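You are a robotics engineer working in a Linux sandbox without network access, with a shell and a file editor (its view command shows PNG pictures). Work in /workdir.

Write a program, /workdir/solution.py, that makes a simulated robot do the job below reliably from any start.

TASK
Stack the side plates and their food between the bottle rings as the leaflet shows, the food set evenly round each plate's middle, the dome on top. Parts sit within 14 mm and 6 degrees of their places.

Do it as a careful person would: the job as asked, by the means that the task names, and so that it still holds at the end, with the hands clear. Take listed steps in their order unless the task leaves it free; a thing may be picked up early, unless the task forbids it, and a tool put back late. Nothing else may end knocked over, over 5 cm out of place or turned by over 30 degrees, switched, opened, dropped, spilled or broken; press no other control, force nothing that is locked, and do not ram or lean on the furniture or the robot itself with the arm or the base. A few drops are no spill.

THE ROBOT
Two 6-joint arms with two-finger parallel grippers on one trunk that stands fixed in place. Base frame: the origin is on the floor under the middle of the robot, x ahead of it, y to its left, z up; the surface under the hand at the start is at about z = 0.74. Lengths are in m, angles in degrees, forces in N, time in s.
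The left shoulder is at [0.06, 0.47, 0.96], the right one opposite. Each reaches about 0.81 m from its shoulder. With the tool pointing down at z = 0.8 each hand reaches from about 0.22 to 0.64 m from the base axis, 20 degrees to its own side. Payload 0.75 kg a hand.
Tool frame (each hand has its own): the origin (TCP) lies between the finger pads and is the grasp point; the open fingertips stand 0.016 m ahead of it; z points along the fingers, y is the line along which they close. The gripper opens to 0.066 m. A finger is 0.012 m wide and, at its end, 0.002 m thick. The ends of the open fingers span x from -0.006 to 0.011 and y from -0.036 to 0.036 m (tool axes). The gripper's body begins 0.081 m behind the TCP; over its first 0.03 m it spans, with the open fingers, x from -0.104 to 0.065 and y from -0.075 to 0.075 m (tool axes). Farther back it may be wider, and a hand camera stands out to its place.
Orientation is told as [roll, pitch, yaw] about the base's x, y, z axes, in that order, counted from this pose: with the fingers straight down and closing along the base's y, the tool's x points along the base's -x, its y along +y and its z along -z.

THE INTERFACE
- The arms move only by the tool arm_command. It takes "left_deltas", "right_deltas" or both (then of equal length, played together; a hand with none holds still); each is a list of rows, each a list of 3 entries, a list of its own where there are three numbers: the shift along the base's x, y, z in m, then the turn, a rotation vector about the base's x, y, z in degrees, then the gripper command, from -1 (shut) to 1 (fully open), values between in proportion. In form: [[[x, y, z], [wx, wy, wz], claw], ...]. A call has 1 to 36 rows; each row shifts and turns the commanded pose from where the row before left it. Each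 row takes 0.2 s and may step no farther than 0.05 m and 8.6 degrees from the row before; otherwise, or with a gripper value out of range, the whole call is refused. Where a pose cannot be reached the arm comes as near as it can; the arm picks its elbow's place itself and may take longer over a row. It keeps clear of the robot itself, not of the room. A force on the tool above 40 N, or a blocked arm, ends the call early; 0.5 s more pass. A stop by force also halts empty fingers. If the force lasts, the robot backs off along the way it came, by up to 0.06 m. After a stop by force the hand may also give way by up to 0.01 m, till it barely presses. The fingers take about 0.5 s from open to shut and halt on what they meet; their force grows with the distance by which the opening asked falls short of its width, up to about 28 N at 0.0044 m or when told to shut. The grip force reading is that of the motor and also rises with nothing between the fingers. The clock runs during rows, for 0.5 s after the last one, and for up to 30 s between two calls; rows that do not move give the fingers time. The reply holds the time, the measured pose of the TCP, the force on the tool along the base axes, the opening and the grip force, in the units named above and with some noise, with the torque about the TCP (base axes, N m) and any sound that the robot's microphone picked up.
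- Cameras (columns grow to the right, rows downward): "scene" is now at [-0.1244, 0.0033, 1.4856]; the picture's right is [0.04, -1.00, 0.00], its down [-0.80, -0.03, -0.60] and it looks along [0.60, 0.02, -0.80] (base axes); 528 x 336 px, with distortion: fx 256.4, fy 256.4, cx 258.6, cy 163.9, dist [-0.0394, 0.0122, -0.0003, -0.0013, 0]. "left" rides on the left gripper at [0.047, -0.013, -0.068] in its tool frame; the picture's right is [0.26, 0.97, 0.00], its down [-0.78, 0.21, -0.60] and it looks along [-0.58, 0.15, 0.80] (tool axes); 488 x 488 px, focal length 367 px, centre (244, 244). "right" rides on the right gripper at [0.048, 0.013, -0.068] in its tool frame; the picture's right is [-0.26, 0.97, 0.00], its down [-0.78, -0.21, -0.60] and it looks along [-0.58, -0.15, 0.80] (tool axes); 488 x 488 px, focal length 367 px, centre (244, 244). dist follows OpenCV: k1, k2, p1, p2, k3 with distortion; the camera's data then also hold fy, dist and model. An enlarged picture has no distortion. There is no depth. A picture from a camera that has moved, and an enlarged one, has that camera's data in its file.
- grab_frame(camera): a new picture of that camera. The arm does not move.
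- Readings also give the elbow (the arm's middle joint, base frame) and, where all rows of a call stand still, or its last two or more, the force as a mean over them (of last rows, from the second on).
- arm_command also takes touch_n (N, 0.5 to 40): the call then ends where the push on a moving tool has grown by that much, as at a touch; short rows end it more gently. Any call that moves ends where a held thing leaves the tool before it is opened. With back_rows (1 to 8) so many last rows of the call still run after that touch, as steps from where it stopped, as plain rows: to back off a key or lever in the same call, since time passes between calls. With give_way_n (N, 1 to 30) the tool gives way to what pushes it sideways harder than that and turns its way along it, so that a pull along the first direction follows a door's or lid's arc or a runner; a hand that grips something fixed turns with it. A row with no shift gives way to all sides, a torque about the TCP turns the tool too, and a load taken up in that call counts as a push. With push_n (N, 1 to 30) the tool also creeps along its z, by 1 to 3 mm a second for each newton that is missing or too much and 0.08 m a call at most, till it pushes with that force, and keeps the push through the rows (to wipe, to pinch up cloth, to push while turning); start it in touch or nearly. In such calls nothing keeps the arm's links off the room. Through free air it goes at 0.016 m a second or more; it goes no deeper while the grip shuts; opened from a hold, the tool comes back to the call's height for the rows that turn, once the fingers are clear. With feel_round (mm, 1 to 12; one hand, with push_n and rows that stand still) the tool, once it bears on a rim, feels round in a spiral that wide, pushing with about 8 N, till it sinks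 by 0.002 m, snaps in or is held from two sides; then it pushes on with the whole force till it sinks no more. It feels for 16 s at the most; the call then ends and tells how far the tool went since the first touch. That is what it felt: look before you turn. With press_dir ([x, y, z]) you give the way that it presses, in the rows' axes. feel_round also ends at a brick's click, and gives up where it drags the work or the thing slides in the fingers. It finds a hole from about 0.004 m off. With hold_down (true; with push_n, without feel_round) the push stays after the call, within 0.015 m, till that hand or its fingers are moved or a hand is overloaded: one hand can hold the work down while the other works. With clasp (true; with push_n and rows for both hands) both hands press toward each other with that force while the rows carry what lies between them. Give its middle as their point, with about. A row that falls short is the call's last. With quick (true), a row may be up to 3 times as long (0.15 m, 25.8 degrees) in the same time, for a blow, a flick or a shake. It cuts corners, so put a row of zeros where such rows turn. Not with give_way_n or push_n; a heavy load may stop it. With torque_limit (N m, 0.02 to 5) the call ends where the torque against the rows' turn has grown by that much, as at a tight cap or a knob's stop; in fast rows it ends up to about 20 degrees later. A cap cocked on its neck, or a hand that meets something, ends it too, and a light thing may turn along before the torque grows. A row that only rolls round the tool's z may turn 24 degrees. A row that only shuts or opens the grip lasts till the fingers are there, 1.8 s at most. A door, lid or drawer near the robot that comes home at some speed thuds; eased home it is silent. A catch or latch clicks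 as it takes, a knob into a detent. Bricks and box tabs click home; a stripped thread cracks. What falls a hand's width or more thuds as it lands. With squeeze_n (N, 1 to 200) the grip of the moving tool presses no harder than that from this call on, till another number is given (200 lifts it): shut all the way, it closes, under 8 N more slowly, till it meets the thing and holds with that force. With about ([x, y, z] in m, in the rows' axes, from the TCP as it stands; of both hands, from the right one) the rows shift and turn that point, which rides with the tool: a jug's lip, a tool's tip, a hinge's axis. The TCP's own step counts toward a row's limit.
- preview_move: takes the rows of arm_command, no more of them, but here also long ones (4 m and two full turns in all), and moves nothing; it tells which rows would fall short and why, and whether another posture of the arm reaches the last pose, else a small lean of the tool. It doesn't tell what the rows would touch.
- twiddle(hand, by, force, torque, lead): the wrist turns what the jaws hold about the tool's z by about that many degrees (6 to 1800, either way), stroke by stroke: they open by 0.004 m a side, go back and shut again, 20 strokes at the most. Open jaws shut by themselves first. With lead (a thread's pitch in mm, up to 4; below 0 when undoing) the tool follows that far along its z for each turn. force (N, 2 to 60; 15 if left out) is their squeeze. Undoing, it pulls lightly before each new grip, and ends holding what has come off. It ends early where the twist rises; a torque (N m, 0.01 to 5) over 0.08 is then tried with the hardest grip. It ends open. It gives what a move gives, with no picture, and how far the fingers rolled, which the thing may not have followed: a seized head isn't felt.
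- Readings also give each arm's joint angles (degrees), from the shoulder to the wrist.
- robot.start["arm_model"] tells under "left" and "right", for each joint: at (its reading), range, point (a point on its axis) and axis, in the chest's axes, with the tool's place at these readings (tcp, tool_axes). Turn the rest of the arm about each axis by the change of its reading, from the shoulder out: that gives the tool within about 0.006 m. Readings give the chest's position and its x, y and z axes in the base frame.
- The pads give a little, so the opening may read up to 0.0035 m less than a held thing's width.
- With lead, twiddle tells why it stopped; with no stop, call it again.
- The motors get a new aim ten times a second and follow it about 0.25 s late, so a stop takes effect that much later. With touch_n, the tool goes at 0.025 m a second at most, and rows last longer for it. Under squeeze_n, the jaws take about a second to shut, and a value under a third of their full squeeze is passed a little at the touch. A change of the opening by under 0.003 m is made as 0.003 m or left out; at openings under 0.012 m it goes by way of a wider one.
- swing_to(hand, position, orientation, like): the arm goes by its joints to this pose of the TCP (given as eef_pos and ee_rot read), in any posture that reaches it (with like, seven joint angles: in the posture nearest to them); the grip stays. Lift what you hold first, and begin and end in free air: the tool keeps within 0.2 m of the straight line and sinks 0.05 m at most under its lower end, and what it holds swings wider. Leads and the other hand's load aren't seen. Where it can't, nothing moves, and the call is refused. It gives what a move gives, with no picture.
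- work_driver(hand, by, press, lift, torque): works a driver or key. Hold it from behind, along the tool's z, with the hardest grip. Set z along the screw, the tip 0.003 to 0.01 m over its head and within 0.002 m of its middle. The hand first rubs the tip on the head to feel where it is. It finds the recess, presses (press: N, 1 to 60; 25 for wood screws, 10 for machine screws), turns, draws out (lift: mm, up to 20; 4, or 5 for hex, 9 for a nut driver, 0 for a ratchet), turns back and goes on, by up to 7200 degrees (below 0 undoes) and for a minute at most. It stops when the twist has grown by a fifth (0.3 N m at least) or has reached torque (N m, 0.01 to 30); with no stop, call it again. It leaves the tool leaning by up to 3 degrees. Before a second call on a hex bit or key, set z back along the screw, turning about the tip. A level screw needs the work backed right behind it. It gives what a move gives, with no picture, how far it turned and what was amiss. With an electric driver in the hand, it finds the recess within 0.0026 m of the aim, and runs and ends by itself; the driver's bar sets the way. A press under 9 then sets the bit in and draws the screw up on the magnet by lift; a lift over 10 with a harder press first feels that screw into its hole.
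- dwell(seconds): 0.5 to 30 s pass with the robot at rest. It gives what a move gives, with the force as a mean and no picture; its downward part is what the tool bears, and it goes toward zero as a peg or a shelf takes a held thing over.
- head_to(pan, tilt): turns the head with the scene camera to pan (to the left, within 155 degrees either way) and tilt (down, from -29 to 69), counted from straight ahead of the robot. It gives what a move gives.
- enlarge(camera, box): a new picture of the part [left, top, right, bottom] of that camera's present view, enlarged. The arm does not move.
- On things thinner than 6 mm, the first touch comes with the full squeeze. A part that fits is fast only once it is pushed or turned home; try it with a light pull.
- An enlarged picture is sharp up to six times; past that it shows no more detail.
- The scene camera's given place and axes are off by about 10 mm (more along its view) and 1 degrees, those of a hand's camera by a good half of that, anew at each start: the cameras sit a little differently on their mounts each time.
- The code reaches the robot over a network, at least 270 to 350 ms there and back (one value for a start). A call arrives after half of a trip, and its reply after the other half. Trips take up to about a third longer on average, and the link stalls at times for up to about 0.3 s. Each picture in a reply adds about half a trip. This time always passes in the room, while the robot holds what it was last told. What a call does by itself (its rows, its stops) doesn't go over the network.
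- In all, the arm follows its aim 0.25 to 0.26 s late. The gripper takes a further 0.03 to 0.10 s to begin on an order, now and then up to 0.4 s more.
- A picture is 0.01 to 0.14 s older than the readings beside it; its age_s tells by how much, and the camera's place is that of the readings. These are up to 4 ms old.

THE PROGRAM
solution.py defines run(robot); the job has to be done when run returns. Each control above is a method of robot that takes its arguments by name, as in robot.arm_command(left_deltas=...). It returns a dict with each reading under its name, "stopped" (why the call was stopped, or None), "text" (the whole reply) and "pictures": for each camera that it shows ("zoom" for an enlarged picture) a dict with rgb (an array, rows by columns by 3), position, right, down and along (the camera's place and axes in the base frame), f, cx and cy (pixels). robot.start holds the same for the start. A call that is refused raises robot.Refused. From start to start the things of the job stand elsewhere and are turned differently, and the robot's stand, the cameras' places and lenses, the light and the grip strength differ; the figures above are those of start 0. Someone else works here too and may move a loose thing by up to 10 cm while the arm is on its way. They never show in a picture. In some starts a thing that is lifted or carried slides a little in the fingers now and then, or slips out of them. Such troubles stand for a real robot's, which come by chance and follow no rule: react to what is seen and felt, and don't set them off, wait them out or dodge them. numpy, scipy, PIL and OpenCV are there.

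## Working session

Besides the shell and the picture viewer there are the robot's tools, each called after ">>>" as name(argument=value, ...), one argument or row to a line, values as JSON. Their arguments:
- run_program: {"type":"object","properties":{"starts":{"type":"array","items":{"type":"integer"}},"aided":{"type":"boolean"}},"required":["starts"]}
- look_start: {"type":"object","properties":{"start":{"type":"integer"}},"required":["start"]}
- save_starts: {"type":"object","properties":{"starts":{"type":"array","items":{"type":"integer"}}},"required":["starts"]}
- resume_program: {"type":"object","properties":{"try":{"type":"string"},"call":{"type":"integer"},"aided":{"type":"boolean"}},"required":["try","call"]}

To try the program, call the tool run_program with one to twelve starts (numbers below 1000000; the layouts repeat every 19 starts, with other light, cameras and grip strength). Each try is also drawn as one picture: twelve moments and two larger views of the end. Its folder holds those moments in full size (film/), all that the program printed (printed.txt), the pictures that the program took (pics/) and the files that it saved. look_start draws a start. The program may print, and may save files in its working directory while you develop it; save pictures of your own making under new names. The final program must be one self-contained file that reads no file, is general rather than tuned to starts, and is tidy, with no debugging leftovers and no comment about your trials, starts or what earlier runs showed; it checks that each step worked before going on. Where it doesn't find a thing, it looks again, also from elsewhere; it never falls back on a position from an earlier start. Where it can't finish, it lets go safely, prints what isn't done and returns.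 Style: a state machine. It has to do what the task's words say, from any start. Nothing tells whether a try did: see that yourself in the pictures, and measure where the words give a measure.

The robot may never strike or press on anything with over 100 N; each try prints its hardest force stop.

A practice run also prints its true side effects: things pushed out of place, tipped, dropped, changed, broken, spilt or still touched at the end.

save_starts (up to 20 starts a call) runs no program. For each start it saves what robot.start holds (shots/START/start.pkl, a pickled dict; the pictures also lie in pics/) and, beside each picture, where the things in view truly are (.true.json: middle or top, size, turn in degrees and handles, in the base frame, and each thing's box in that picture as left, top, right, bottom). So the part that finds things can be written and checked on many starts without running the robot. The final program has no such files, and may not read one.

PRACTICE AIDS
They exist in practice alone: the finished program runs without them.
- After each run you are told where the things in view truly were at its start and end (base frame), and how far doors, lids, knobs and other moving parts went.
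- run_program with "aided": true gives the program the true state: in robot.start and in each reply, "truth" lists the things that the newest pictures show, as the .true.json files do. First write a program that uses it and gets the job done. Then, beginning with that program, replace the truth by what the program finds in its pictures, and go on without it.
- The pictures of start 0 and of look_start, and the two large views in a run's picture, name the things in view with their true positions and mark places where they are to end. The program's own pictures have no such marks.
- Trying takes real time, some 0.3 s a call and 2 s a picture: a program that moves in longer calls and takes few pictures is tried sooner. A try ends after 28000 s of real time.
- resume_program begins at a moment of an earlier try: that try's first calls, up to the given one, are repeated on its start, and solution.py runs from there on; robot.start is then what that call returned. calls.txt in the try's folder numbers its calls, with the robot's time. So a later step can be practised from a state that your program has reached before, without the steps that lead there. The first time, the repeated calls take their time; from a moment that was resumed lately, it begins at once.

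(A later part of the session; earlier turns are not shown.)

```bash
cd /workdir && cat src/p4*.py
```

```text
# ---------------------------------------------------------------- fitting outlines to pictures

# Each cue turns colour into a value that is high on the thing, with the least edge that counts.
CUES = {
    'cool': (lambda r, g, b: b - r, 3.5),
    'line': (lambda r, g, b: np.minimum(np.minimum(r, g), b), 3.0),
    'yellow': (lambda r, g, b: 100 * (g - b) / (g + b + 20), 2.5),
    'flesh': (lambda r, g, b: 60 * np.log(g + 10) + 60 * (g - b) / (g + b + 20), 2.5),
    'dark': (lambda r, g, b: -60 * np.log(g + 10), 3.5),
    'red': (lambda r, g, b: 100 * (r - g) / (r + g + 20), 3.0),
    'brown': (lambda r, g, b: 200 * (r - g) / (r + g + 20) - 100 * (g - b) / (g + b + 20)
              - 30 * np.log(g + 10), 4.0),
    'light': (lambda r, g, b: 60 * np.log(g + 10), 1.5),
    'warm': (lambda r, g, b: 100 * (r - b) / (r + b + 20), 3.0),
}
RIM_WIDTH = 0.9 * MM
WAYS = 16


def camera_pose(picture):
    axes = np.column_stack([picture['right'], picture['down'], picture['along']])
    return pose(picture['position'], Rotation.from_matrix(axes).as_matrix())


class View:
    """A picture with the camera that took it. `offset` is this picture's own small error.

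    `clear` marks the pixels that are free of the arms; `screen` tells for each pixel below
    what height other things hide a point.
    """

    def __init__(self, picture, rig, joints=None):
        self.rgb = np.ascontiguousarray(picture['rgb'], np.uint8)
        self.focal = picture['f']
        self.middle = np.array([picture['cx'], picture['cy']]) - 0.5
        self.told = camera_pose(picture)
        self.rig = rig
        self.joints = joints
        if joints is not None:
            self.told = inverse(rig.reading(joints)) @ self.told
        self.offset = np.zeros(6)
        self.clear = np.ones(self.rgb.shape[:2], np.uint8)
        self.screen = np.zeros(self.rgb.shape[:2], np.float32)
        self.cache = {}
        self.refresh()

    def refresh(self):
        self.camera = nudged(self.rig.camera(self), self.offset)

    def jacobian(self, view):
        return twist_about(self.camera[:3, 3])

    def depth(self, points):
        return (points - self.camera[:3, 3]) @ self.camera[:3, 2]

    def project(self, points):
        local = (points - self.camera[:3, 3]) @ self.camera[:3, :3]
        return self.middle + self.focal * local[..., :2] / np.maximum(local[..., 2:], 0.01)

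    def on_level(self, pixels, z):
        """Where the rays through these pixels meet the level plane at height z."""
        rays = np.c_[(pixels - self.middle) / self.focal, np.ones(len(pixels))]
        rays = rays @ self.camera[:3, :3].T
        return self.camera[:3, 3] + rays * (z - self.camera[2, 3]) / rays[:, 2:]

    def cells(self, points):
        """The rows and columns in which points show, and which of the points do."""
        column, row = np.rint(self.project(points)).astype(int).T
        rows, columns = self.clear.shape
        inside = (row >= 0) & (row < rows) & (column >= 0) & (column < columns)
        return (row % rows, column % columns), inside & (self.depth(points) > 0.02)

    def sees(self, points):
        cells, inside = self.cells(points)
        return inside & (self.clear[cells] > 0) & (self.screen[cells] < points[:, 2])

    def behind(self, points, zoom):
        """The view as screened by the surfaces on which these points lie."""
        points = points[self.cells(points)[1]]
        points = points[points[:, 2].argsort()]
        screen = np.zeros_like(self.screen)
        screen[self.cells(points)[0]] = points[:, 2] - 3.5 * MM
        view = copy.copy(self)
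        view.screen = cv2.dilate(screen, np.ones((3 + 2 * round(1.5 * MM * zoom),) * 2, np.uint8))
        return view

    def zoom_at(self, point):
        """Pixels to the metre at this point."""
        return self.focal / max(self.depth(point), 0.06)

    def cover(self, mask, points, value, margin):
        """Paints the outline of a convex set of points, grown by `margin` pixels."""
        points = points[self.depth(points) > 0.008]
        if len(points) > 2:
            hull = cv2.convexHull(np.clip(self.project(points), -9e3, 9e3).astype(np.int32))
            cv2.fillConvexPoly(mask, hull, value)
            cv2.polylines(mask, [hull], True, value, 2 * margin + 1)

    def cue(self, name):
        return CUES[name][0](*(channel.astype(np.float32) for channel in cv2.split(self.rgb)))

    def features(self, name, zoom):
        """Slopes of a cue, or curvatures for thin lines, in % of its least edge."""
        blur = max(1.0, round(2 * zoom * (RIM_WIDTH if name == 'line' else 0.3 * MM)) / 2)
        if (name, blur) not in self.cache:
            image = cv2.GaussianBlur(self.cue(name), (0, 0), blur) / CUES[name][1]
            if name == 'line':
                orders, gain = [(2, 0), (1, 1), (0, 2)], -blur ** 2 / 4
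            else:
                orders, gain = [(1, 0), (0, 1)], np.sqrt(blur) / 8
            self.cache[name, blur] = np.dstack(
                [cv2.Sobel(image, cv2.CV_32F, *order, scale=100 * gain).astype(np.int16)
                 for order in orders])
        return self.cache[name, blur]

    def thick_edges(self, name, zoom, step):
        """For each way that an edge may face, how well one shows within half a step, in %."""
        radius = max(1, round(0.5 * step * zoom))
        if (name, radius, 'thick') not in self.cache:
            features = self.features(name, zoom).astype(np.float32)
            scale = 100 * self.clear / np.hypot(np.linalg.norm(features, axis=2), 150)
            layers = []
            for angle in np.arange(WAYS) * 2 * np.pi / WAYS:
                weights = weights_across(features, np.array([[np.cos(angle), np.sin(angle)]]))
                layer = cv2.dilate((features @ weights[0] * scale).astype(np.float32),
                                   np.ones((2 * radius + 1,) * 2, np.uint8))
                layer -= cv2.blur(layer, (10 * radius + 1,) * 2)
                layers.append(np.pad(layer[1:-1, 1:-1], 1).clip(-100, 100).astype(np.int8))
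            self.cache[name, radius, 'thick'] = np.array(layers)
        return self.cache[name, radius, 'thick']


def sample(image, pixels, border=None):
    """The image's values at an array of pixels; `border` is the value outside it."""
    grid = pixels.astype(np.float32).reshape(len(pixels), -1, 2)
    mode = cv2.BORDER_REPLICATE if border is None else cv2.BORDER_CONSTANT
    values = cv2.remap(image, grid, None, cv2.INTER_LINEAR, None, mode, border or 0)
    return values.reshape(pixels.shape[:-1] + image.shape[2:])


def facing(view, points, normals):
    return (unit(view.camera[:3, 3] - points) * normals).sum(1)


def silhouette(view, hull, frame):
    """A convex body's edge as cue, points and tangents, with that of cut faces apart."""
    corners = apply(frame, hull.points)
    order = cv2.convexHull(view.project(corners).astype(np.float32), clockwise=True,
                           returnPoints=False).ravel()
    order = np.r_[order, order[0]]
    points, segments = spaced(corners[order], 3 * MM)
    sides = np.diff(corners[order], axis=0)[segments]
    if hull.peel is None:
        return [(hull.cue, points, sides)]
    hidden = facing(view, corners[order], hull.peel[order] @ frame[:3, :3].T) < -0.15
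    cut = hidden[segments] | hidden[segments + 1] | (np.linalg.norm(sides, axis=1) > 0.02)
    return [(hull.cue, points[~cut], sides[~cut]), ('flesh', points[cut], sides[cut])]


def outline(view, shape, frame):
    """The outline in parts: cue, points, and their normals in the picture, toward the thing."""
    parts = silhouette(view, shape.hull, frame) if shape.hull else []
    for curve in shape.rims:
        points, shown = apply(frame, curve.points), np.ones(len(curve.points), bool)
        for normals in curve.normals:
            shown &= facing(view, points, normals @ frame[:3, :3].T) > 0.1
        parts.append((curve.cue, points[shown], curve.tangents[shown] @ frame[:3, :3].T))
    return [(cue, points, unit(view.project(points + unit(tangents) * 1e-4)
                               - view.project(points))[:, ::-1] * [1, -1])
            for cue, points, tangents in parts if len(points)]


def weights_across(features, normals):
    """The weights that give the features' response along each of these normals."""
    nx, ny = normals.T
    weights = normals if features.shape[-1] == 2 else np.c_[nx * nx, 2 * nx * ny, ny * ny]
    return weights.astype(np.float32)


class Edges:
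    """The picture's edge strength along the normals of a thing's outline in one view."""

    def __init__(self, view, thing, blur):
        self.total = self.count = 0
        strengths, slopes = [], []
        zoom = view.zoom_at(thing.centre)
        self.width = max(1.5, blur * zoom)
        self.steps = span(2.5 * self.width + 2, 0.7).astype(np.float32)
        for cue, points, normals in outline(view, thing.shape, thing.pose):
            self.total += len(points)
            seen = view.sees(points)
            if not seen.any():
                continue
            points, normals = points[seen], normals[seen]
            pixels = view.project(points)
            track = pixels[:, None] + self.steps[:, None] * normals[:, None]
            features = sample(view.features(cue, zoom), track) / np.float32(100)
            strength = np.einsum('psk,pk->ps', features, weights_across(features, normals))
            shown = sample(view.clear, track, 0) * (sample(view.screen, track) < points[:, 2:])
            strengths.append(np.clip(strength, 0, 7) * shown)
            local = np.c_[normals * view.focal, -((pixels - view.middle) * normals).sum(1)]
            push = local @ view.camera[:3, :3].T / view.depth(points)[:, None]
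            slopes.append(np.c_[push, np.cross(points, push)])
        if strengths:
            self.strength, self.slope = np.vstack(strengths), np.vstack(slopes)
            self.count = len(self.slope)

    def match(self, twist):
        """For each point, how surely an edge lies near it after this twist, and where."""
        gap = (self.steps - (self.slope @ twist)[:, None]) / self.width
        weight = self.strength ** 2 * np.exp(-0.5 * gap ** 2)
        peak = weight.max(1)
        trust = peak / (peak + 1) * np.exp(-0.25 * gap[np.arange(self.count), weight.argmax(1)] ** 2)
        return trust, weight @ self.steps / (weight.sum(1) + 1e-9)

    def normal_equations(self, twist):
        trust, shift = self.match(twist)
        weighted = self.slope.T * trust / self.width ** 2
        return weighted @ self.slope, weighted @ shift


def blurs(widest):
    """The shrinking search widths of a fit that starts about this far off."""
    return list(np.geomspace(widest, 0.8 * MM, 2 + int(2 * np.log2(widest / MM)))) + [0.8 * MM]


def adjust(pairs, spreads, widest):
    """Moves things and cameras till the outlines lie on the edges in each (view, thing) pair.

    `spreads` maps whatever may move to how far its offset is expected to stray from zero.
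    """
    ends = np.cumsum([len(spread) for spread in spreads.values()])
    slots = {owner: slice(end - len(spreads[owner]), end) for owner, end in zip(spreads, ends)}
    prior = np.concatenate(list(spreads.values())) ** -2.0
    views = list(dict.fromkeys(view for view, _ in pairs))
    for blur in blurs(widest):
        rigs = {view: view.rig.jacobian(view) for view in views if view.rig in slots}
        terms = []
        for view, thing in pairs:
            edges = Edges(view, thing, blur)
            if edges.count:
                chain = np.zeros((6, len(prior)))
                if thing in slots:
                    chain[:, slots[thing]] = thing.jacobian(view)
                if view in slots:
                    chain[:, slots[view]] = -view.jacobian(view)
                if view in rigs:
                    chain[:, slots[view.rig]] = -rigs[view]
                terms.append((edges, chain))
        pull = -prior * np.concatenate([owner.offset for owner in slots])
        step = np.zeros(len(prior))
        for _ in range(3):
            matrix, vector = np.diag(prior), pull.copy()
            for edges, chain in terms:
                a, b = edges.normal_equations(chain @ step)
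                matrix += chain.T @ a @ chain
                vector += chain.T @ b
            step = np.linalg.solve(matrix, vector)
        for owner, slot in slots.items():
            owner.offset = owner.offset + step[slot]
        for view in views:
            if view in slots or view in rigs:
                view.refresh()


def agreement(views, thing):
    """The share of the visible outline that lies on edges, and the share that is visible."""
    found = count = 0.0
    visible = 0.0
    for view in views:
        edges = Edges(view, thing, 1.0 * MM)
        if edges.count:
            found += edges.match(np.zeros(6))[0].sum()
            count += edges.count
            visible = max(visible, edges.count / edges.total)
    return found / (count + 2), visible


def sweep(view, placed, shifts, step):
    """How well the outlines of these (shape, pose) pairs lie on edges after each shift."""
    score, count = np.zeros(len(shifts), np.float32), 1
    rows, columns = view.clear.shape
    shifts = (shifts @ view.camera[:3, :3]).T.astype(np.float32)
    middle = (view.middle + 0.5).astype(np.float32)
    for shape, frame in placed:
        zoom = view.zoom_at(frame[:3, 3])
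        for cue, points, normals in outline(view, shape, frame):
            count += len(points)
            edges = view.thick_edges(cue, zoom, step)
            ways = np.rint(np.arctan2(normals[:, 1], normals[:, 0]) * WAYS / (2 * np.pi)) % WAYS
            local = apply(inverse(view.camera), points).astype(np.float32)
            for part in np.array_split(np.arange(len(local)), 1 + len(local) * len(score) // 100000):
                x, y, z = local[part].T[..., None] + shifts[:, None]
                scale = view.focal / np.maximum(z, 0.01)
                column = (x * scale + middle[0]).clip(0, columns - 1).astype(np.int32)
                row = (y * scale + middle[1]).clip(0, rows - 1).astype(np.int32)
                way = ways[part, None].astype(np.int32)
                score += edges.take((way * rows + row) * columns + column).sum(0)
    return score / (100 * count)
```

```bash
cd /workdir && cat src/p5*.py
```

```text
# ---------------------------------------------------------------- finding things

CELL = 2 * MM
MAP_CORNER = np.array([0.0, -1.1])
MAP_SHAPE = (560, 1100)
FLOOR, WALL = 0.0, 2.0
SURE = {**dict.fromkeys(PLATES + [RING, DOME], 0.55),
        APPLE: 0.5, BROWNIE: 0.66, PEPPER: 0.6, BOARD: 0.45}
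LEVEL = np.r_[0.03, 0.03, 0.3 * MM, 0.1 * DEG, 0.1 * DEG, 20 * DEG]
NUDGED = np.r_[3 * MM, 3 * MM, 0.5 * MM, 0.1 * DEG, 0.1 * DEG, 3 * DEG]
LOOSE = np.r_[0.03, 0.03, 4 * MM, 15 * DEG, 15 * DEG, 20 * DEG]
VIEW_SLACK = np.r_[[0.5 * MM] * 3, [0.07 * DEG] * 3]
ROUGH_SLACK = np.r_[[2 * MM] * 3, [0.3 * DEG] * 3]


def cell_centres():
    return (np.dstack(np.indices(MAP_SHAPE)) + 0.5) * CELL + MAP_CORNER


def trunk_heights():
    """A map of the robot's own trunk and shoulders, with some room to spare."""
    places = np.abs(cell_centres())
    heights = np.where((places < TRUNK_CORNER[:2]).all(-1), TRUNK_CORNER[2], FLOOR)
    heights[np.linalg.norm(places - SHOULDER[:2], axis=-1) < 0.125] = SHOULDER[2] + 0.09
    return heights.astype(np.float32)


class Ground:
    """A map of how high the robot's trunk, the table and whatever stands on it reach."""

    def __init__(self, heights):
        self.grown = {0: heights}

    @staticmethod
    def cells(points):
        """The index of each point's cell in the flattened map."""
        row, column = (((points[..., axis] - MAP_CORNER[axis]) / CELL).astype(np.int32)
                       .clip(0, MAP_SHAPE[axis] - 1) for axis in (0, 1))
        return row * MAP_SHAPE[1] + column

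    def bearing(self, things):
        heights = self.grown[0].copy()
        for thing in things:
            skin = thing.skin()
            np.maximum.at(heights.reshape(-1), self.cells(skin), skin[:, 2])
        return Ground(cv2.morphologyEx(heights, cv2.MORPH_CLOSE, np.ones((2, 2), np.uint8)))

    def height(self, points, margin=0):
        """The greatest height within `margin` of each point."""
        cells = round(margin / CELL)
        if cells not in self.grown:
            disc = cv2.getStructuringElement(cv2.MORPH_ELLIPSE, (2 * cells + 1,) * 2)
            self.grown[cells] = cv2.dilate(self.grown[0], disc)
        return self.grown[cells].take(self.cells(points))

    def on_table(self, points):
        under = self.height(points)
        return (FLOOR < under) & (under < WALL) & (points[..., 0] > TRUNK_CORNER[0])

    def blanketed(self):
        """The ground with room left for any of the things to stand anywhere."""
        return Ground(np.maximum(self.grown[0], np.float32(TABLE_Z + 2 * DOME.rest)))

    def gap(self, points, margin):
        return (points[..., 2] - self.height(points, margin)).min(-1, initial=np.inf)

    def landings(self, shape, axes, places):
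        """The places, at the heights where a thing with these axes meets the ground there."""
        skin = shape.skin[::len(shape.skin) // (40 if shape in FOOD else 150)] @ axes.T
        under = self.height(places[:, None] + skin * [0.85, 0.85, 0], 0 if shape in FOOD else CELL)
        return np.c_[places[:, :2], (under - skin[:, 2]).max(1)]

    def supports(self, shape, frame):
        """The heights on which a level thing might lie here, the likeliest first."""
        under = self.height(apply(frame, shape.skin[::7]))
        heights = []
        shares = [50, 20, 80] if shape in FOOD else [99, 50]
        for z in np.percentile(under, shares, method='nearest'):
            if FLOOR < z < WALL and all(abs(z - other) > 3 * MM for other in heights):
                heights.append(z)
        return heights or [TABLE_Z]


def top_view(pictures, head, cell=1.25 * MM):
    """Joins pictures of the scene camera into one that looks straight down from its place."""
    position = np.asarray(pictures[0]['position'])
    near, far, side = 0.14, 1.1, 1.05
    size = round((far - near) / cell), round(2 * side / cell)
    view = View({'rgb': np.zeros(size + (3,), np.uint8), 'f': (position[2] - TABLE_Z) / cell,
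                 'cx': (side - position[1]) / cell, 'cy': (far - position[0]) / cell,
                 'position': position, 'right': -Y, 'down': -X, 'along': -Z}, head)
    corners = square_grid(0.3, 0.3)[[0, 2, 6, 8]] + [0.5, 0, TABLE_Z]
    view.clear[:] = 0
    for picture in pictures:
        part = View(picture, head)
        warp = cv2.getPerspectiveTransform(*(np.float32(each.project(corners)) for each in (part, view)))
        seen = cv2.warpPerspective(np.pad(part.clear[2:-2, 2:-2], 2), warp, size[::-1]) > 0
        view.rgb[seen] = cv2.warpPerspective(part.rgb, warp, size[::-1])[seen]
        view.clear[seen] = 1
    view.rgb[view.clear == 0] = np.median(view.rgb[view.clear > 0], axis=0)
    return view


def table_colour(view, cue):
    """The value of a cue on the bare table, taken from the region in front of the robot."""
    points = square_grid(0.2, 0.01, X, 3 * Y) + [0.52, 0, TABLE_Z]
    pixels = view.project(points[view.sees(points)])
    return np.median(sample(view.cue(cue), pixels) if len(pixels) > 50 else view.cue(cue))


def map_table(view, things=None):
    """The fixed ground: the table's top, with what lies beside and behind it counted as a wall.

    Given the things that are known, any other large one on the table is a wall too.
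    """
    places = cell_centres()
    pixels = view.project(np.dstack([places, np.full(MAP_SHAPE, TABLE_Z)]))
    warmth = cv2.GaussianBlur(view.cue('warm'), (0, 0), 2)
    wood, grey = table_colour(view, 'warm'), np.percentile(warmth[view.clear > 0], 15)
    bare = ((warmth > grey + 0.45 * (wood - grey)) & (view.clear > 0)).astype(np.uint8)
    patches = cv2.morphologyEx(sample(bare, pixels, 0), cv2.MORPH_OPEN, np.ones((5, 5)))
    _, labels, stats, _ = cv2.connectedComponentsWithStats(patches)
    wooden = places[labels == 1 + stats[1:, cv2.CC_STAT_AREA].argmax()][::7]
    turns = [rotation(yaw * Z)[:2, :2] for yaw in span(25 * DEG, 0.25 * DEG)]
    axes, low, high = min(((axes, *np.percentile(wooden @ axes, [1, 99.7], axis=0)) for axes in turns),
                          key=lambda box: np.prod(box[2] - box[1]))
    local = places @ axes
    lane = (local < high).all(-1) & (local[..., 1] > low[1])
    top = lane & (local[..., 0] > low[0])
    heights = np.select([top, lane | (np.abs(places) < 0.5).all(-1)], [TABLE_Z, FLOOR], WALL)
    if things:
        for thing in things:
            view.cover(bare, thing.skin(5), 1, 10)
        foreign = np.uint8(top & (sample(bare, pixels, 0) == 0))
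        count, labels = cv2.connectedComponents(
            cv2.morphologyEx(foreign, cv2.MORPH_OPEN, np.ones((35, 35))))
        glare = sample(view.rgb, pixels).max(-1) > 230
        for patch in (labels == label for label in range(1, count)):
            if glare[patch].mean() < 0.8:
                heights[patch] = WALL
    return Ground(np.maximum(np.float32(heights), trunk_heights()))


def turns_of(shape, step):
    if not shape.symmetry:
        return [0.0]
    period = 2 * np.pi / shape.symmetry
    return np.linspace(0, period, round(period / step), endpoint=False)


def attitudes(shape):
    """The axes with which a thing may lie: food on any side, the rest level or leaning."""
    if shape in FOOD:
        return [rotation(yaw * Z) @ rotation(topple)
                for topple in (0 * X, *shape.topples) for yaw in turns_of(shape, 12 * DEG)]
    leans = [rotation(way * Z) @ X * angle * DEG
             for angle in (9, 21) for way in np.arange(8) * np.pi / 4]
    return [rotation(lean) @ rotation(yaw * Z)
            for lean in [0 * X] + leans for yaw in turns_of(shape, 9 * DEG)]


def topple_of(shape, frame):
    """The turn from upright to the way of lying that this pose is nearest to."""
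    return max((0 * X, *shape.topples), key=lambda topple: frame[2, :3] @ rotation(topple)[2])


def lying_flat(shape, frame):
    """The nearest axes with which the thing lies flat."""
    up = frame[:3, :3] @ rotation(topple_of(shape, frame))[2]
    return rotation(unit(np.cross(up, Z)) * np.arccos(np.clip(up[2], -1, 1))) @ frame[:3, :3]


def is_toppled(thing):
    return topple_of(thing.shape, thing.pose).any()


def laid(shape, place, axes, support):
    """The pose at this place in which a thing with these axes reaches down to `support`."""
    return pose([place[0], place[1], support - (shape.skin @ axes[2]).min()], axes)


def level_pose(shape, place, yaw, support):
    return laid(shape, place, rotation(yaw * Z), support)


def warm_share(views, thing):
    """How much of a piece shows in a warm colour, as all the food does."""
    points, warm = apply(thing.pose, 0.6 * thing.shape.skin[::40]), [[True]]
    for view in views:
        colours = view.rgb[view.cells(points[view.sees(points)])[0]].astype(float)
        warm.append(CUES['warm'][0](*colours.T) > 8)
    return np.concatenate(warm).mean()


def judge(views, thing):
    thing.score, thing.visible = agreement(views, thing)
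    if thing.shape in FOOD:
        thing.score *= min(1, warm_share(views, thing) / 0.7)


def fitted(shape, frame, views, spread, widest=5 * MM, pivot=None):
    thing = Thing(shape, frame, pivot)
    adjust([(view, thing) for view in views], {thing: spread}, widest)
    thing.place(thing.pose)
    judge(views, thing)
    return thing


def reconciled(views, thing):
    """The views, each with its camera set a little aside so as to agree with the thing."""
    views = [copy.copy(view) for view in views]
    adjust([(view, thing) for view in views], dict.fromkeys(views, ROUGH_SLACK), 3 * MM)
    return views


def likelier_twin(fit, before):
    """Of the poses that look alike, the one that is more upright and less turned from before."""
    twins = [fit.pose] if fit.shape.twin is None else [fit.pose, fit.pose @ fit.shape.twin]
    return max(twins, key=lambda frame: frame[2, 2] + np.sign(frame[:3, 0] @ before[:3, 0]) / 4)


def enough_shows(shape, share):
    return share > (0.5 if shape in FOOD else 0.25)


def is_sure(thing):
    return thing.score > SURE[thing.shape] and enough_shows(thing.shape, thing.visible)


def distance(thing, other):
    return np.linalg.norm(thing.centre - other.centre)


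def displacement(thing, other):
    """How far apart the rims of two fits of a thing lie."""
    twist = twist_between(thing.pose, other.pose)
    spin = np.linalg.norm(twist[3:] * [1, 1, thing.shape.symmetry > 0])
    return np.hypot(np.linalg.norm(twist[:3]), spin * thing.shape.radius)


def best_rest(shape, frame, views, ground):
    """The best fit near this pose that rests on the ground: flat, unless plainly askew."""
    def weighed(start, spread):
        thing = fitted(shape, start, views, spread)
        skin = apply(thing.pose, shape.skin[::3] * [0.88, 0.88, 1])
        overhang = skin[:, 2].min() - ground.height(thing.centre, 2 * MM) > 4 * MM
        thing.merit = (thing.score * min(1, 0.5 + thing.visible) - 0.05 * is_toppled(thing)
                       - 0.03 * np.clip(abs(ground.gap(skin, 0)) / MM - 2.5, 0, 10)
                       - (0.07 if spread is LOOSE else 0.15 * (overhang and shape in FOOD)))
        return thing

    fits = [weighed(laid(shape, frame[:3, 3], lying_flat(shape, frame), z), LEVEL)
            for z in ground.supports(shape, frame)]
    starts = [max(fits, key=lambda thing: thing.merit).pose, frame]
    for axis in (X, -X, Y, -Y) * (shape in FOOD):
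        start = nudged(starts[0], np.r_[0 * X, rotation(heading(frame) * Z) @ axis * 20 * DEG])
        gap = ground.gap(apply(start, shape.skin[::3]), 0)
        starts.append(shifted(start, -Z * np.clip(gap, -0.015, 0.015)))
    return max(fits + [weighed(start, LOOSE) for start in starts], key=lambda thing: thing.merit)


def is_apart(places, things):
    gaps = [np.linalg.norm(places - thing.centre, axis=-1) - 1.7 * thing.shape.rest
            for thing in things]
    return np.min(gaps + [np.ones(places.shape[:-1])], 0) > 0


def locate(shape, centre, views, ground, reach, known):
    """The best fit within `reach` of a point, however the thing lies, but not on a known one."""
    tile, step = (0.025, 2.5 * MM) if shape in FOOD else (0.05, 5 * MM)
    middles = square_grid(reach, 2 * tile) + centre
    guesses = []
    for middle, axes in itertools.product(middles, attitudes(shape)):
        places = ground.landings(shape, axes, square_grid(tile, step) + middle)
        start = pose(np.r_[middle[:2], places[:, 2].min().clip(TABLE_Z, 1)], axes)
        scores = is_apart(places, known) * sum(
            sweep(view, [(shape, start)], places - start[:3, 3], 1.3 * step) for view in views)
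        guesses.append((scores.max(), pose(places[scores.argmax()], axes)))
    guesses.sort(key=lambda guess: -guess[0])
    fits = [fitted(shape, start, views, LOOSE, 2 * step) for _, start in guesses[:6 * len(views)]]
    fits.sort(key=lambda thing: -thing.score * is_apart(thing.centre, known))
    rests = [best_rest(shape, start, views, ground)
             for start in [guesses[0][1]] + [thing.pose for thing in fits[:len(views)]]]
    return best_apart(rests, known)


def best_apart(fits, known):
    """The best of these fits; one that coincides with a known thing counts for nothing."""
    for fit in fits:
        if not is_apart(fit.centre, known):
            fit.score = fit.merit = 0.0
    return max(fits, key=lambda fit: fit.merit)


def screened(view, things, subject):
    """The view as these things screen the subject. Food does not show through clear walls."""
    skins = [thing.skin()[(thing.shape.skin[:, 2] > thing.shape.opaque) | (subject.shape in FOOD)]
             for thing in things]
    return view.behind(np.vstack(skins + [np.zeros((0, 3))]), view.zoom_at(subject.centre))


def plate_likeness(view, frame):
    """How much a plate looks like each kind, by the colours on the outer part of its floor."""
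    floor = np.vstack([circle(radius, -0.004) for radius in (0.066, 0.072, 0.078)])
    pixels = view.project(apply(frame, floor))
    red, green, blue = sample(view.rgb, pixels).T + 1.0
    dim, middle, bright = np.percentile(green, [15, 50, 85])
    coolness = np.median((blue - red) / (blue + red))
    return {NAVY: 0, BLUE: min(coolness / 0.17, middle / 75) - 1,
            PATTERNED: np.log(bright / (1.8 * dim + 10))}


def name_plates(view, plates, kinds):
    """Gives each plate the one of these kinds that suits it best."""
    likeness = [plate_likeness(view, plate.pose) for plate in plates]
    best = max(itertools.permutations(kinds, len(plates)),
               key=lambda order: sum(each[kind] for each, kind in zip(likeness, order)))
    for plate, kind in zip(plates, best):
        plate.shape = kind
    return plates


def find_outlines(view, shape, ground, known, count):
    """The likeliest `count` plates, rings, domes or boards on the table that are not yet known."""
    places = square_grid(0.9, 6 * MM) + 0.5 * X
    places = places[ground.on_table(places) & view.sees(places + TABLE_Z * Z)]
    for thing in known:
        places = places[np.linalg.norm(places[:, :2] - thing.centre[:2], axis=1) > 0.05]
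    if not len(places):
        return []
    yaws = turns_of(shape, 0.6 * DEG / shape.radius)
    scores = np.array([sweep(view, [(shape, level_pose(shape, 0 * X, yaw, TABLE_Z))], places, 7 * MM)
                       for yaw in yaws])
    found = []
    for _ in range(count + 3):
        which, where = np.unravel_index(scores.argmax(), scores.shape)
        start = level_pose(shape, places[where], yaws[which], TABLE_Z)
        found.append(best_rest(shape, start, [view], ground))
        scores[:, np.linalg.norm(places - places[where], axis=1) < 0.06] = -1
    return likeliest(found, count)


def likeliest(things, count):
    things = [thing for thing in things if thing.merit > 0.6 * SURE[thing.shape]]
    return sorted(things, key=lambda thing: -thing.merit)[:count]


def food_likeness(view, shape):
    """A map of how much the colours about each pixel look like this food."""
    yellow, red, brown = (cv2.GaussianBlur(view.cue(cue), (0, 0), 1) - table_colour(view, cue)
                          for cue in ('yellow', 'red', 'brown'))
    likeness = {APPLE: 2 * yellow * (red < 12), PEPPER: red - 15,
                BROWNIE: np.minimum(brown, 40) * (red > -5) * (red < 18)}[shape]
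    return np.maximum(likeness, 0).astype(np.float32)


def find_food(view, shape, ground, known, count):
    """The likeliest `count` pieces of a food that are not yet known."""
    likeness, found = food_likeness(view, shape) * view.clear, []
    zoom = view.focal / (view.camera[2, 3] - TABLE_Z)
    for _ in range(count + 8):
        pieces = known + [thing for thing in found if is_sure(thing)]
        for thing in pieces:
            view.cover(likeness, thing.skin(5), 0, 2)
        _, peak, _, pixel = cv2.minMaxLoc(cv2.GaussianBlur(likeness, (0, 0), 7 * MM * zoom))
        if peak < 7 or len(pieces) == len(known) + count:
            break
        cv2.circle(likeness, pixel, int(0.022 * zoom), 0, -1)
        ray = np.vstack([view.on_level(np.array([pixel]), z)
                         for z in TABLE_Z + np.arange(0.2, 0.013, -2 * MM)])
        under = ground.height(ray)
        place = ray[np.argmax(np.r_[((ray[:, 2] < under + 0.016) & (under < WALL))[:-1], True])]
        if ground.on_table(place):
            views = [screened(view, pieces, Thing(shape, pose(place)))]
            found.append(locate(shape, place, views, ground, 0, known + found))
    return likeliest(found, count)


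STOCK = {**dict.fromkeys(PLATES, 1), RING: 2, DOME: 1, BOARD: 1, APPLE: 3, BROWNIE: 2, PEPPER: 2}


def reach_toward(thing, point):
    """How near the thing comes to a point, as seen from above."""
    return np.linalg.norm(thing.skin(3)[:, :2] - point[:2], axis=1).min()


def bears(plate, thing):
    return (plate.shape in PLATES and thing.skin(3)[:, 2].min() > plate.centre[2] - 8 * MM
            and np.linalg.norm((plate.centre - thing.centre)[:2]) < plate.shape.radius)


class Scene:
    """What is believed to stand where. `mirages` were found once, but not there from near."""

    def __init__(self):
        self.table = None
        self.things = []
        self.mirages = []

    def of(self, shape):
        return [thing for thing in self.things if thing.shape is shape]

    def missing(self, shape):
        return STOCK[shape] - len(self.of(shape))

    def lacking(self):
        return [shape for shape in STOCK if shape is not BOARD and self.missing(shape)]

    def besides(self, *things):
        return [other for other in self.things if other not in things]

    def doubtful(self):
        return [thing for thing in self.things if thing.doubtful]

    def ground(self, *without):
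        return self.table.bearing(self.besides(*without))

    def under(self, thing):
        return self.table.bearing([other for other in self.besides(thing) if other.shape is BOARD
                                   or other.centre[2] < thing.centre[2] - 4 * MM])

    def views_of(self, thing, views):
        return [screened(view, self.besides(thing), thing) for view in views]

    def shows(self, thing, views):
        """The share of the thing's outline that the best of these views would show."""
        return agreement(self.views_of(thing, views), thing)[1]

    def measure(self, thing, views, reach=0.0):
        """Fits a thing anew in close views: as it is believed to lie, else within `reach`."""
        views, ground = self.views_of(thing, views), self.under(thing)
        alike = [other for other in self.besides(thing) if not other.doubtful
                 and (other.shape is thing.shape or {other.shape, thing.shape} <= {*PLATES})]
        fits = [best_rest(thing.shape, thing.pose, views, ground)]
        if best_apart(fits, alike).merit < (0.8 if reach else 0.6):
            fits.append(locate(thing.shape, thing.centre, views, ground, reach, alike))
        fit = best_apart(fits, alike)
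        if fit.score > 0.4:
            judge(reconciled(views, fit), fit)
        thing.score, thing.seen_close, thing.doubtful = fit.score, is_sure(fit), not is_sure(fit)
        if is_sure(fit):
            thing.usual_misfit *= displacement(thing, fit) < 5 * MM
            thing.place(likelier_twin(fit, thing.pose))
        return is_sure(fit)

    def check(self, view, *without):
        """Casts doubt on each thing that no longer shows where it is believed to be."""
        for thing in self.besides(*without, *self.of(BOARD)):
            fit = fitted(thing.shape, thing.pose, self.views_of(thing, [view]), NUDGED, 4 * MM)
            misfit = max(displacement(thing, fit) / (6 * MM),
                         (1 - fit.score) / (1 - 0.8 * SURE[thing.shape]))
            if enough_shows(thing.shape, fit.visible) and misfit > max(1, thing.usual_misfit + 0.3):
                thing.doubtful, thing.usual_misfit = True, misfit

    def discover(self, view):
        """Searches a view for all that is missing, and gives what it has found."""
        count = len(self.things)
        kinds = [shape for shape in PLATES if self.missing(shape)]
        if kinds:
            plates = find_outlines(view, NAVY, self.ground(), self.things + self.mirages, len(kinds))
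            self.things += name_plates(view, plates, kinds)
        for shape in [RING, DOME, BOARD] + FOOD:
            if self.missing(shape):
                find = find_food if shape in FOOD else find_outlines
                known = [thing for thing in self.things + self.mirages
                         if shape not in FOOD or thing.shape in FOOD]
                view.cache.clear()
                self.things += find(view, shape, self.ground(), known, self.missing(shape))
        view.cache.clear()
        self.things = [thing for thing in self.things if thing.shape is not BOARD or is_sure(thing)]
        return self.things[count:]
```

```bash
cd /workdir && cat src/p6*.py src/p7*.py
```

```text
# ---------------------------------------------------------------- moving and looking

class Mishap(Exception):
    """A step did not go as planned; the message says how."""


ROWS_PER_CALL = 36
BRISK, STEADY, SLOW = 0.028, 0.018, 0.008
PLAY_REVERSAL = 0.3 * DEG
BEARING_FORCE = 7.0
HAND_SKIN = np.vstack([loft([block[0] * [1, 0.02, 1]] + block, 10 * MM) for block in GRIPPER_BODY])
FINGER_SKIN = np.vstack([loft(FINGERTIP, 3 * MM), loft(FINGER_ROOT, 7 * MM)])


def tool_skin(opening):
    return np.vstack([HAND_SKIN] + both_fingers(FINGER_SKIN, opening))


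def raised(tools, height):
    tools = tools.copy()
    tools[..., 2, 3] += height
    return tools


def backed(tool, length):
    return tool @ pose(-length * Z)


def within_limits(joints):
    return ((joints > JOINT_LOW - 3 * DEG) & (joints < JOINT_HIGH + 3 * DEG)).all(-1)


def line(start, end):
    twist = twist_between(start, end)
    return np.array([nudged(start, share * twist) for share in np.linspace(0, 1, 9)])


def in_reach(arm, tools):
    """The tool poses, drawn toward the shoulder as far as the arm needs to reach them."""
    wrist = tools[:, :3, 3] - WRIST_TO_TCP * tools[:, :3, 2] - arm.shoulder
    most = np.sqrt(np.maximum(0.599 ** 2 - wrist[:, 2] ** 2, 0.01))
    excess = np.maximum(np.linalg.norm(wrist[:, :2], axis=1) - most, 0)
    tools = tools.copy()
    tools[:, :2, 3] -= unit(wrist[:, :2]) * excess[:, None]
    return tools


def swing(arm, goal, bulge):
    """Tool poses from here to the goal, round the shoulder, tipping the tool no more than needed."""
    start, share = arm.tool, np.linspace(0, 1, 41)
    change = arm.joints_for(goal) - arm.joints
    spin = change[0] - change[5]
    whole = goal[:3, :3] @ start[:3, :3].T
    spin += wrapped(np.arctan2(whole[1, 0] - whole[0, 1], whole[0, 0] + whole[1, 1]) - spin)
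    tip = Rotation.from_matrix(rotation(-spin * Z) @ whole).as_rotvec()
    wrists = np.array([backed(tool, WRIST_TO_TCP)[:3, 3] - arm.shoulder for tool in (start, goal)])
    radius, bearing, height = (np.interp(share, [0, 1], ends) for ends in (
        np.hypot(wrists[:, 0], wrists[:, 1]), np.arctan2(wrists[:, 1], wrists[:, 0]), wrists[:, 2]))
    radius += bulge * np.sin(np.pi * share)
    wrists = arm.shoulder + np.c_[radius * np.cos(bearing), radius * np.sin(bearing), height]
    return np.array([backed(pose(wrist, rotation(s * spin * Z) @ rotation(s * tip) @ start[:3, :3]),
                            -WRIST_TO_TCP) for wrist, s in zip(wrists, share)])


def arch(arm, level, ground, skin, margin):
    """The poses lifted as far as these points of the tool's frame need, and a price for it.

    The first poses may be too near to a wall, as long as they come no nearer.
    """
    run = np.r_[0, np.cumsum(np.linalg.norm(np.diff(level[:, :3, 3], axis=0), axis=1) + 2 * MM)]
    tools, lift = in_reach(arm, level), np.zeros(len(level))
    for _ in range(3):
        points = apply(tools, skin)
        heights = ground.height(points, margin)
        walled = (heights == WALL).sum(1)
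        leaving = np.logical_and.accumulate((walled > 0) & (walled < 1.1 * walled[0] + 3))
        heights[(heights == WALL) & leaving[:, None]] = TABLE_Z
        need = lift + max(margin, 15 * MM) - (points[..., 2] - heights).min(1)
        lift = np.maximum(lift, (need - 0.8 * np.abs(run[:, None] - run)).max(1))
        tools = in_reach(arm, raised(level, np.minimum(lift, 0.3)))
    brink = ~ground.on_table(tools[:, :3, 3] - 0.04 * X)
    price = lift.mean() + 0.02 * leaving.sum() + 0.1 * brink.mean()
    return tools, price if lift.max() < 0.3 else np.inf


def route(arm, goal, ground, skin, margins=(24 * MM, 12 * MM, 4 * MM)):
    """A low path to the goal on which these points of the tool's frame clear the ground."""
    if not within_limits(arm.joints_for(goal)):
        return None
    ways = [(0.2 * abs(bulge), swing(arm, goal, bulge)) for bulge in (0, -0.06, 0.06, -0.13)]
    by_joints = np.linspace(arm.joints, arm.joints_for(goal), 41)
    ways.append((0.3, np.array([arm.tool_at(joints) for joints in by_joints])))
    for margin in margins:
        options = []
        for surcharge, way in ways:
            tools, price = arch(arm, way, ground, skin, margin)
            path = np.vstack([line(arm.tool, tools[0]), tools, line(tools[-1], goal)])
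            joints = arm.joints_for(path)
            if (np.isfinite(price) and within_limits(joints[9:]).all()
                    and np.abs(np.diff(joints, axis=0)).max() < 30 * DEG):
                options.append((price + surcharge, path))
        if options:
            return min(options, key=lambda option: option[0])[1]
    return None


class Body:
    """The robot's controls, in terms of true poses."""

    def __init__(self, robot):
        self.robot = robot
        self.head = Head()
        self.arms = [Arm('left', 1), Arm('right', -1)]
        self.overview = None
        self.calibrated = False
        self.read(robot.start)
        for arm in self.arms:
            arm.aim = arm.reading(arm.joints)
            arm.mount = inverse(arm.aim) @ camera_pose(robot.start['pictures'][arm.name])

    def read(self, reply):
        for arm in self.arms:
            axes = Rotation.from_euler('xyz', reply[arm.name + '_ee_rot'], degrees=True)
            rounded = np.delete(reply[arm.name + '_joint angles'], 2) * DEG
            arm.joints = rounded * [-arm.side, 1, 1, -arm.side, 1, -arm.side]
            arm.refine(pose(reply[arm.name + '_eef_pos'], axes.as_matrix() @ DOWN))
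            arm.opening = reply[arm.name + '_width']
            arm.upward_force = reply[arm.name + '_ft_force'][2]
        return reply

    def send(self, arm, aims, **options):
        """Commands these poses row by row, and then a row of rest."""
        rows = []
        for aim in aims:
            twist = twist_between(arm.aim, aim)
            count = 1 + int(max(np.linalg.norm(twist[:3]) / 0.045, np.linalg.norm(twist[3:]) / (8 * DEG)))
            rows += [[(twist[:3] / count).tolist(), (twist[3:] / count / DEG).tolist(), arm.claw]] * count
            arm.aim = aim
        rows.append([[0, 0, 0], [0, 0, 0], arm.claw])
        for part in np.array_split(np.arange(len(rows)), -(-len(rows) // ROWS_PER_CALL)):
            deltas = {arm.name + '_deltas': [rows[index] for index in part]}
            reply = self.read(self.robot.arm_command(**deltas, **options))
            shortfalls = [f'{key}: {reply[key]}' for key in reply if 'out of reach' in key]
            if reply['stopped'] or shortfalls:
                arm.aim, arm.play, arm.in_step = arm.reading(arm.joints), np.zeros(6), False
                raise Mishap(reply['stopped'] or shortfalls[0])

    def take_step(self, arm):
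        """Sets the commanded pose outright: the rows only tell how it changes. For free air."""
        joints = arm.joints * [-arm.side, 1, 1, -arm.side, 1, -arm.side]
        arm.aim, arm.play, arm.sag = arm.reading(arm.joints), np.zeros(6), np.zeros(6)
        angles = Rotation.from_matrix(arm.aim[:3, :3] @ DOWN).as_euler('xyz', degrees=True)
        self.read(self.robot.swing_to(hand=arm.name, position=arm.aim[:3, 3].tolist(),
                                      orientation=angles.tolist(),
                                      like=np.insert(joints / DEG, 2, 0).tolist()))
        arm.in_step = True

    def follow(self, arm, tools, pace, free=True):
        """Moves through true tool poses, making up for the joints' play and sag.

        `pace` is the longest step of a row. The sag is learnt anew from moves that end `free`.
        """
        path = np.vstack([arm.joints, arm.joints_for(tools)[1:]])
        if not np.isfinite(path).all():
            raise Mishap(f'a pose is out of the {arm.name} hand\'s reach')
        steps = np.maximum(np.linalg.norm(np.diff(tools[:, :3, 3], axis=0), axis=1) / pace,
                           np.abs(np.diff(path, axis=0)).max(1) / (4 * pace))
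        run = np.r_[0, np.cumsum(steps + 1e-6)]
        share = np.linspace(0, 1, int(1.5 * run[-1]) + 2)
        path = np.column_stack([np.interp(share ** 2 * (3 - 2 * share) * run[-1], run, joint)
                                for joint in path.T])
        commands = []
        for before, joints in zip(path[:-1], path[1:]):
            arm.play = np.clip(arm.play + 2 * (joints - before) / PLAY_REVERSAL, -1, 1)
            commands.append(joints + arm.sag + arm.play * JOINT_PLAY)
        self.send(arm, [arm.reading(joints) for joints in commands])
        if free:
            arm.sag = np.clip(arm.sag + path[-1] - arm.joints, -4 * DEG, 4 * DEG)

    def slide(self, arm, goal, pace=SLOW, free=True):
        self.follow(arm, line(arm.tool, goal), pace, free)

    def travel(self, arm, goal, ground, load=np.zeros((0, 3)), pace=BRISK, **options):
        """Goes to a pose over the ground; `load` holds the points of a thing in the tool's frame."""
        path = route(arm, goal, ground, np.vstack([tool_skin(arm.opening), load]), **options)
        if path is None:
            raise Mishap(f'the {arm.name} hand has no clear path')
        self.follow(arm, path, pace)

    def tour(self, arm, tools, ground, **options):
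        """The hand camera's views from those of these poses to which a wide path leads."""
        for tool in tools:
            path = route(arm, tool, ground, tool_skin(arm.opening), (0.06, 0.035))
            if path is not None:
                self.follow(arm, path, BRISK)
                yield self.hand_view(arm, **options)

    def settle(self, arm, goal, tolerance):
        """Closes in on a pose in free air."""
        for attempt in range(5):
            if deviation(arm.tool, goal) > tolerance * (1 + attempt / 5):
                self.slide(arm, goal)
        if deviation(arm.tool, goal) > tolerance + 6 * MM:
            raise Mishap(f'the {arm.name} hand does not get to its pose')

    def descend(self, arm, goal):
        """Goes down to a pose among things, and eases off from one that it comes to bear on."""
        sag, pressed = arm.sag, 0.0
        for attempt in range(5):
            self.slide(arm, goal)
            short = arm.tool[2, 3] - goal[2, 3]
            pressed += short
            if pressed > 7 * MM or (attempt and arm.upward_force > BEARING_FORCE):
                arm.sag = sag
                self.slide(arm, raised(arm.tool, MM), free=False)
                if short > 7 * MM:
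                    raise Mishap(f'something is in the way of the {arm.name} hand')
                return
            if deviation(arm.tool, goal) < 1.2 * MM * (1 + attempt / 4):
                return

    def grip(self, arm, opening, **options):
        arm.claw = float(np.clip(2 * opening / FULL_OPENING - 1, -1, 1))
        self.send(arm, [arm.aim], **options)

    def hide_arms(self, view, margin):
        for arm in self.arms:
            for block in arm.blocks()[4:8] if arm is view.rig else arm.blocks():
                view.cover(view.clear, block, 0, margin)
        return view

    def hand_view(self, arm, margin=3):
        picture = self.robot.grab_frame(camera=arm.name)['pictures'][arm.name]
        arm.refine(camera_pose(picture) @ inverse(arm.mount))
        return self.hide_arms(View(picture, arm, arm.joints), margin)

    def enlarged(self, box):
        reply = self.robot.enlarge(camera='scene', box=[int(edge) for edge in box])
        return reply['pictures']['zoom']

    def face_table(self, pan, tilt_down):
        """Turns the head, and takes a picture of all that it sees."""
        self.robot.head_to(pan=pan, tilt=tilt_down)
        rows, columns = self.robot.start['pictures']['scene']['rgb'].shape[:2]
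        self.overview = self.enlarged([0, 0, columns, rows])

    def scene_picture(self, points):
        """An enlarged picture of the scene camera round these points."""
        whole = View(self.overview, self.head)
        size = np.array(whole.clear.shape[::-1])
        pixels = whole.project(points)
        low, high = pixels.min(0).clip(0, size), pixels.max(0).clip(0, size)
        half = min(0.5, max(1 / 12, ((high - low + 16) / size).max() / 2)) * size
        middle = np.clip((low + high) / 2, half, size - half)
        return self.enlarged(np.r_[middle - half, middle + half])

    def scene_view(self, points):
        return self.hide_arms(View(self.scene_picture(points), self.head), 3)


# ---------------------------------------------------------------- calibration

LANDMARKS = PLATES + [RING, DOME]
DRAW = np.random.default_rng(0)


def looking_at(arm, point, distance_off, axes):
    """The tool pose with these axes at which the hand's camera looks at the point."""
    return pose(point - axes @ (arm.mount @ [0, 0, distance_off, 1])[:3], axes)


def lookouts(arm, points, ground, count):
    """Safe tool poses, at assorted turns and leans, that each look down at one of these points."""
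    tools = np.array([
        looking_at(arm, points[DRAW.integers(len(points))], DRAW.uniform(0.24, 0.4),
                   rotation(np.r_[DRAW.uniform(-30, 30, 2), 0] * DEG)
                   @ rotation(DRAW.uniform(-np.pi, np.pi) * Z) @ DOWN) for _ in range(count)])
    joints = arm.joints_for(tools)
    room = np.minimum(joints - JOINT_LOW, JOINT_HIGH - joints).min(1)
    tools = tools[(room > 10 * DEG) & (tools[:, 0, 3] > 0.25) & (tools[:, 1, 3] * arm.side > -0.1)
                  & ((tools @ arm.mount)[:, 2, 2] < -0.6)]
    return tools[ground.gap(apply(tools, tool_skin(FULL_OPENING)[::3]), 0.07) > 0.06]


def vantages(arm, point, ground, count):
    """Tool poses that look at a point: from above first, then from sides as unlike as can be."""
    tools = lookouts(arm, [point], ground, 600)
    ways = (tools @ arm.mount)[:, :3, 2]
    chosen = list(ways[:, 2].argsort()[:1])
    while len(chosen) < min(count, len(tools)):
        chosen.append((ways @ ways[chosen].T).max(1).argmin())
    return tools[chosen]


def telling_poses(arm, tools, count):
    """Of these poses, those that together tell most about the arm, in an order of short moves."""
    joints = arm.joints_for(tools)
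    gains = []
    for angles in joints:
        slope = arm.slope(angles, arm.mount)
        camera = (arm.tool_at(angles) @ arm.mount)[:3, 3]
        slope = np.linalg.solve(twist_about(camera), slope) / VIEW_SLACK[:, None]
        gains.append(slope.T @ slope)
    known, chosen = np.diag(Arm.SPREAD ** -2.0), []
    for _ in range(min(count, len(tools))):
        worth = np.linalg.slogdet(known + np.array(gains))[1]
        worth[chosen] = -np.inf
        chosen.append(worth.argmax())
        known = known + gains[chosen[-1]]
    return tools[sorted(chosen, key=lambda index: joints[index, 5] - joints[index, 0])]


def align(view, things, reach):
    """Finds a hand camera's pose from the things in its picture; gives those that fit there."""
    near = [thing for thing in things if view.sees(thing.skin(20)).mean() > 0.15]
    if not near:
        return []
    axes = view.camera[:3, :3].T
    shifts = square_grid(reach, 2.5 * MM, axes[0], axes[1])
    guesses = []
    for roll, ahead in itertools.product(span(6 * DEG, 2 * DEG), (-0.015, 0, 0.015)):
        view.offset = np.r_[ahead * axes[2], roll * axes[2]]
        view.refresh()
        scores = sweep(view, [(thing.shape, thing.pose) for thing in near], shifts, 5 * MM)
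        guesses.append((scores.max(), view.offset - np.r_[shifts[scores.argmax()], 0, 0, 0]))
    view.offset = max(guesses, key=lambda guess: guess[0])[1]
    view.refresh()
    adjust([(view, thing) for thing in near], {view: np.r_[[0.03] * 3, [0.1] * 3]}, 6 * MM)
    scores = {thing: agreement([view], thing)[0] for thing in near}
    return [thing for thing in near if scores[thing] > 0.45 and max(scores.values()) > 0.65]


def calibrate_arm(body, arm, landmarks, ground):
    """Looks at the large things from many sides; gives the (view, thing) pairs that fit."""
    tools = lookouts(arm, [thing.centre for thing in landmarks], ground, 3000)
    pairs, views = [], []
    for view in body.tour(arm, telling_poses(arm, tools, 11), ground, margin=12):
        seen = align(view, landmarks, 0.09 if len(views) < 4 else 0.05)
        if seen:
            views.append(view)
            pairs += [(view, thing) for thing in seen]
            adjust(pairs, {arm: Arm.SPREAD, **dict.fromkeys(views, 2 * ROUGH_SLACK)}, 3 * MM)
        view.cache.clear()
    return pairs


def sight_fingers(arm, views):
    """A (view, thing) pair in the tool's frame, in which only the open fingers stay dark."""
    view, fingers = copy.copy(views[0]), Thing(FINGERS, np.eye(4))
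    view.rgb = np.percentile([other.rgb for other in views], 75, axis=0).astype(np.uint8)
    view.clear = np.ones_like(view.clear)
    view.told, view.joints, view.offset, view.cache = arm.mount, None, np.zeros(6), {}
    view.refresh()
    adjust([(view, fingers)], {view: np.r_[[6 * MM] * 3, [0.2 * DEG] * 3]}, 8 * MM)
    return view, fingers


def adjust_all(body, pairs, leniency):
    """Fits both arms, the scene camera and the things at once, to the pictures that agree."""
    free = {body.head: Head.SPREAD, **dict.fromkeys(body.arms, Arm.SPREAD),
            **{thing: LEVEL for _, thing in pairs}}

    def refit(slack, widest):
        """Gives how far the worst view lies from where its arm's model puts it, and that view."""
        views = [view for view, _ in pairs if view.rig is not body.head]
        adjust(pairs, {**free, **dict.fromkeys(views, slack)}, widest)
        return max(((np.linalg.norm(view.offset / ROUGH_SLACK), view) for view in views),
                   key=lambda entry: entry[0])

    while True:
        sights = {arm: list(dict.fromkeys(view for view, _ in pairs if view.rig is arm))
                  for arm in body.arms}
        if min(map(len, sights.values())) < 7:
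            raise Mishap('too few pictures of a hand fit the things on the table')
        misfit, worst = refit(ROUGH_SLACK, 4 * MM)
        if misfit < 2.2 * leniency:
            break
        pairs = [(view, thing) for view, thing in pairs if view is not worst]
    fingers = [sight_fingers(arm, views) for arm, views in sights.items()]
    pairs = pairs + fingers
    refit(ROUGH_SLACK, 4 * MM)
    if (refit(VIEW_SLACK, 2 * MM)[0] > 1.3 * leniency
            or min(agreement([view], thing)[0] for view, thing in fingers) * leniency < 0.7):
        raise Mishap('the cameras do not agree')
```

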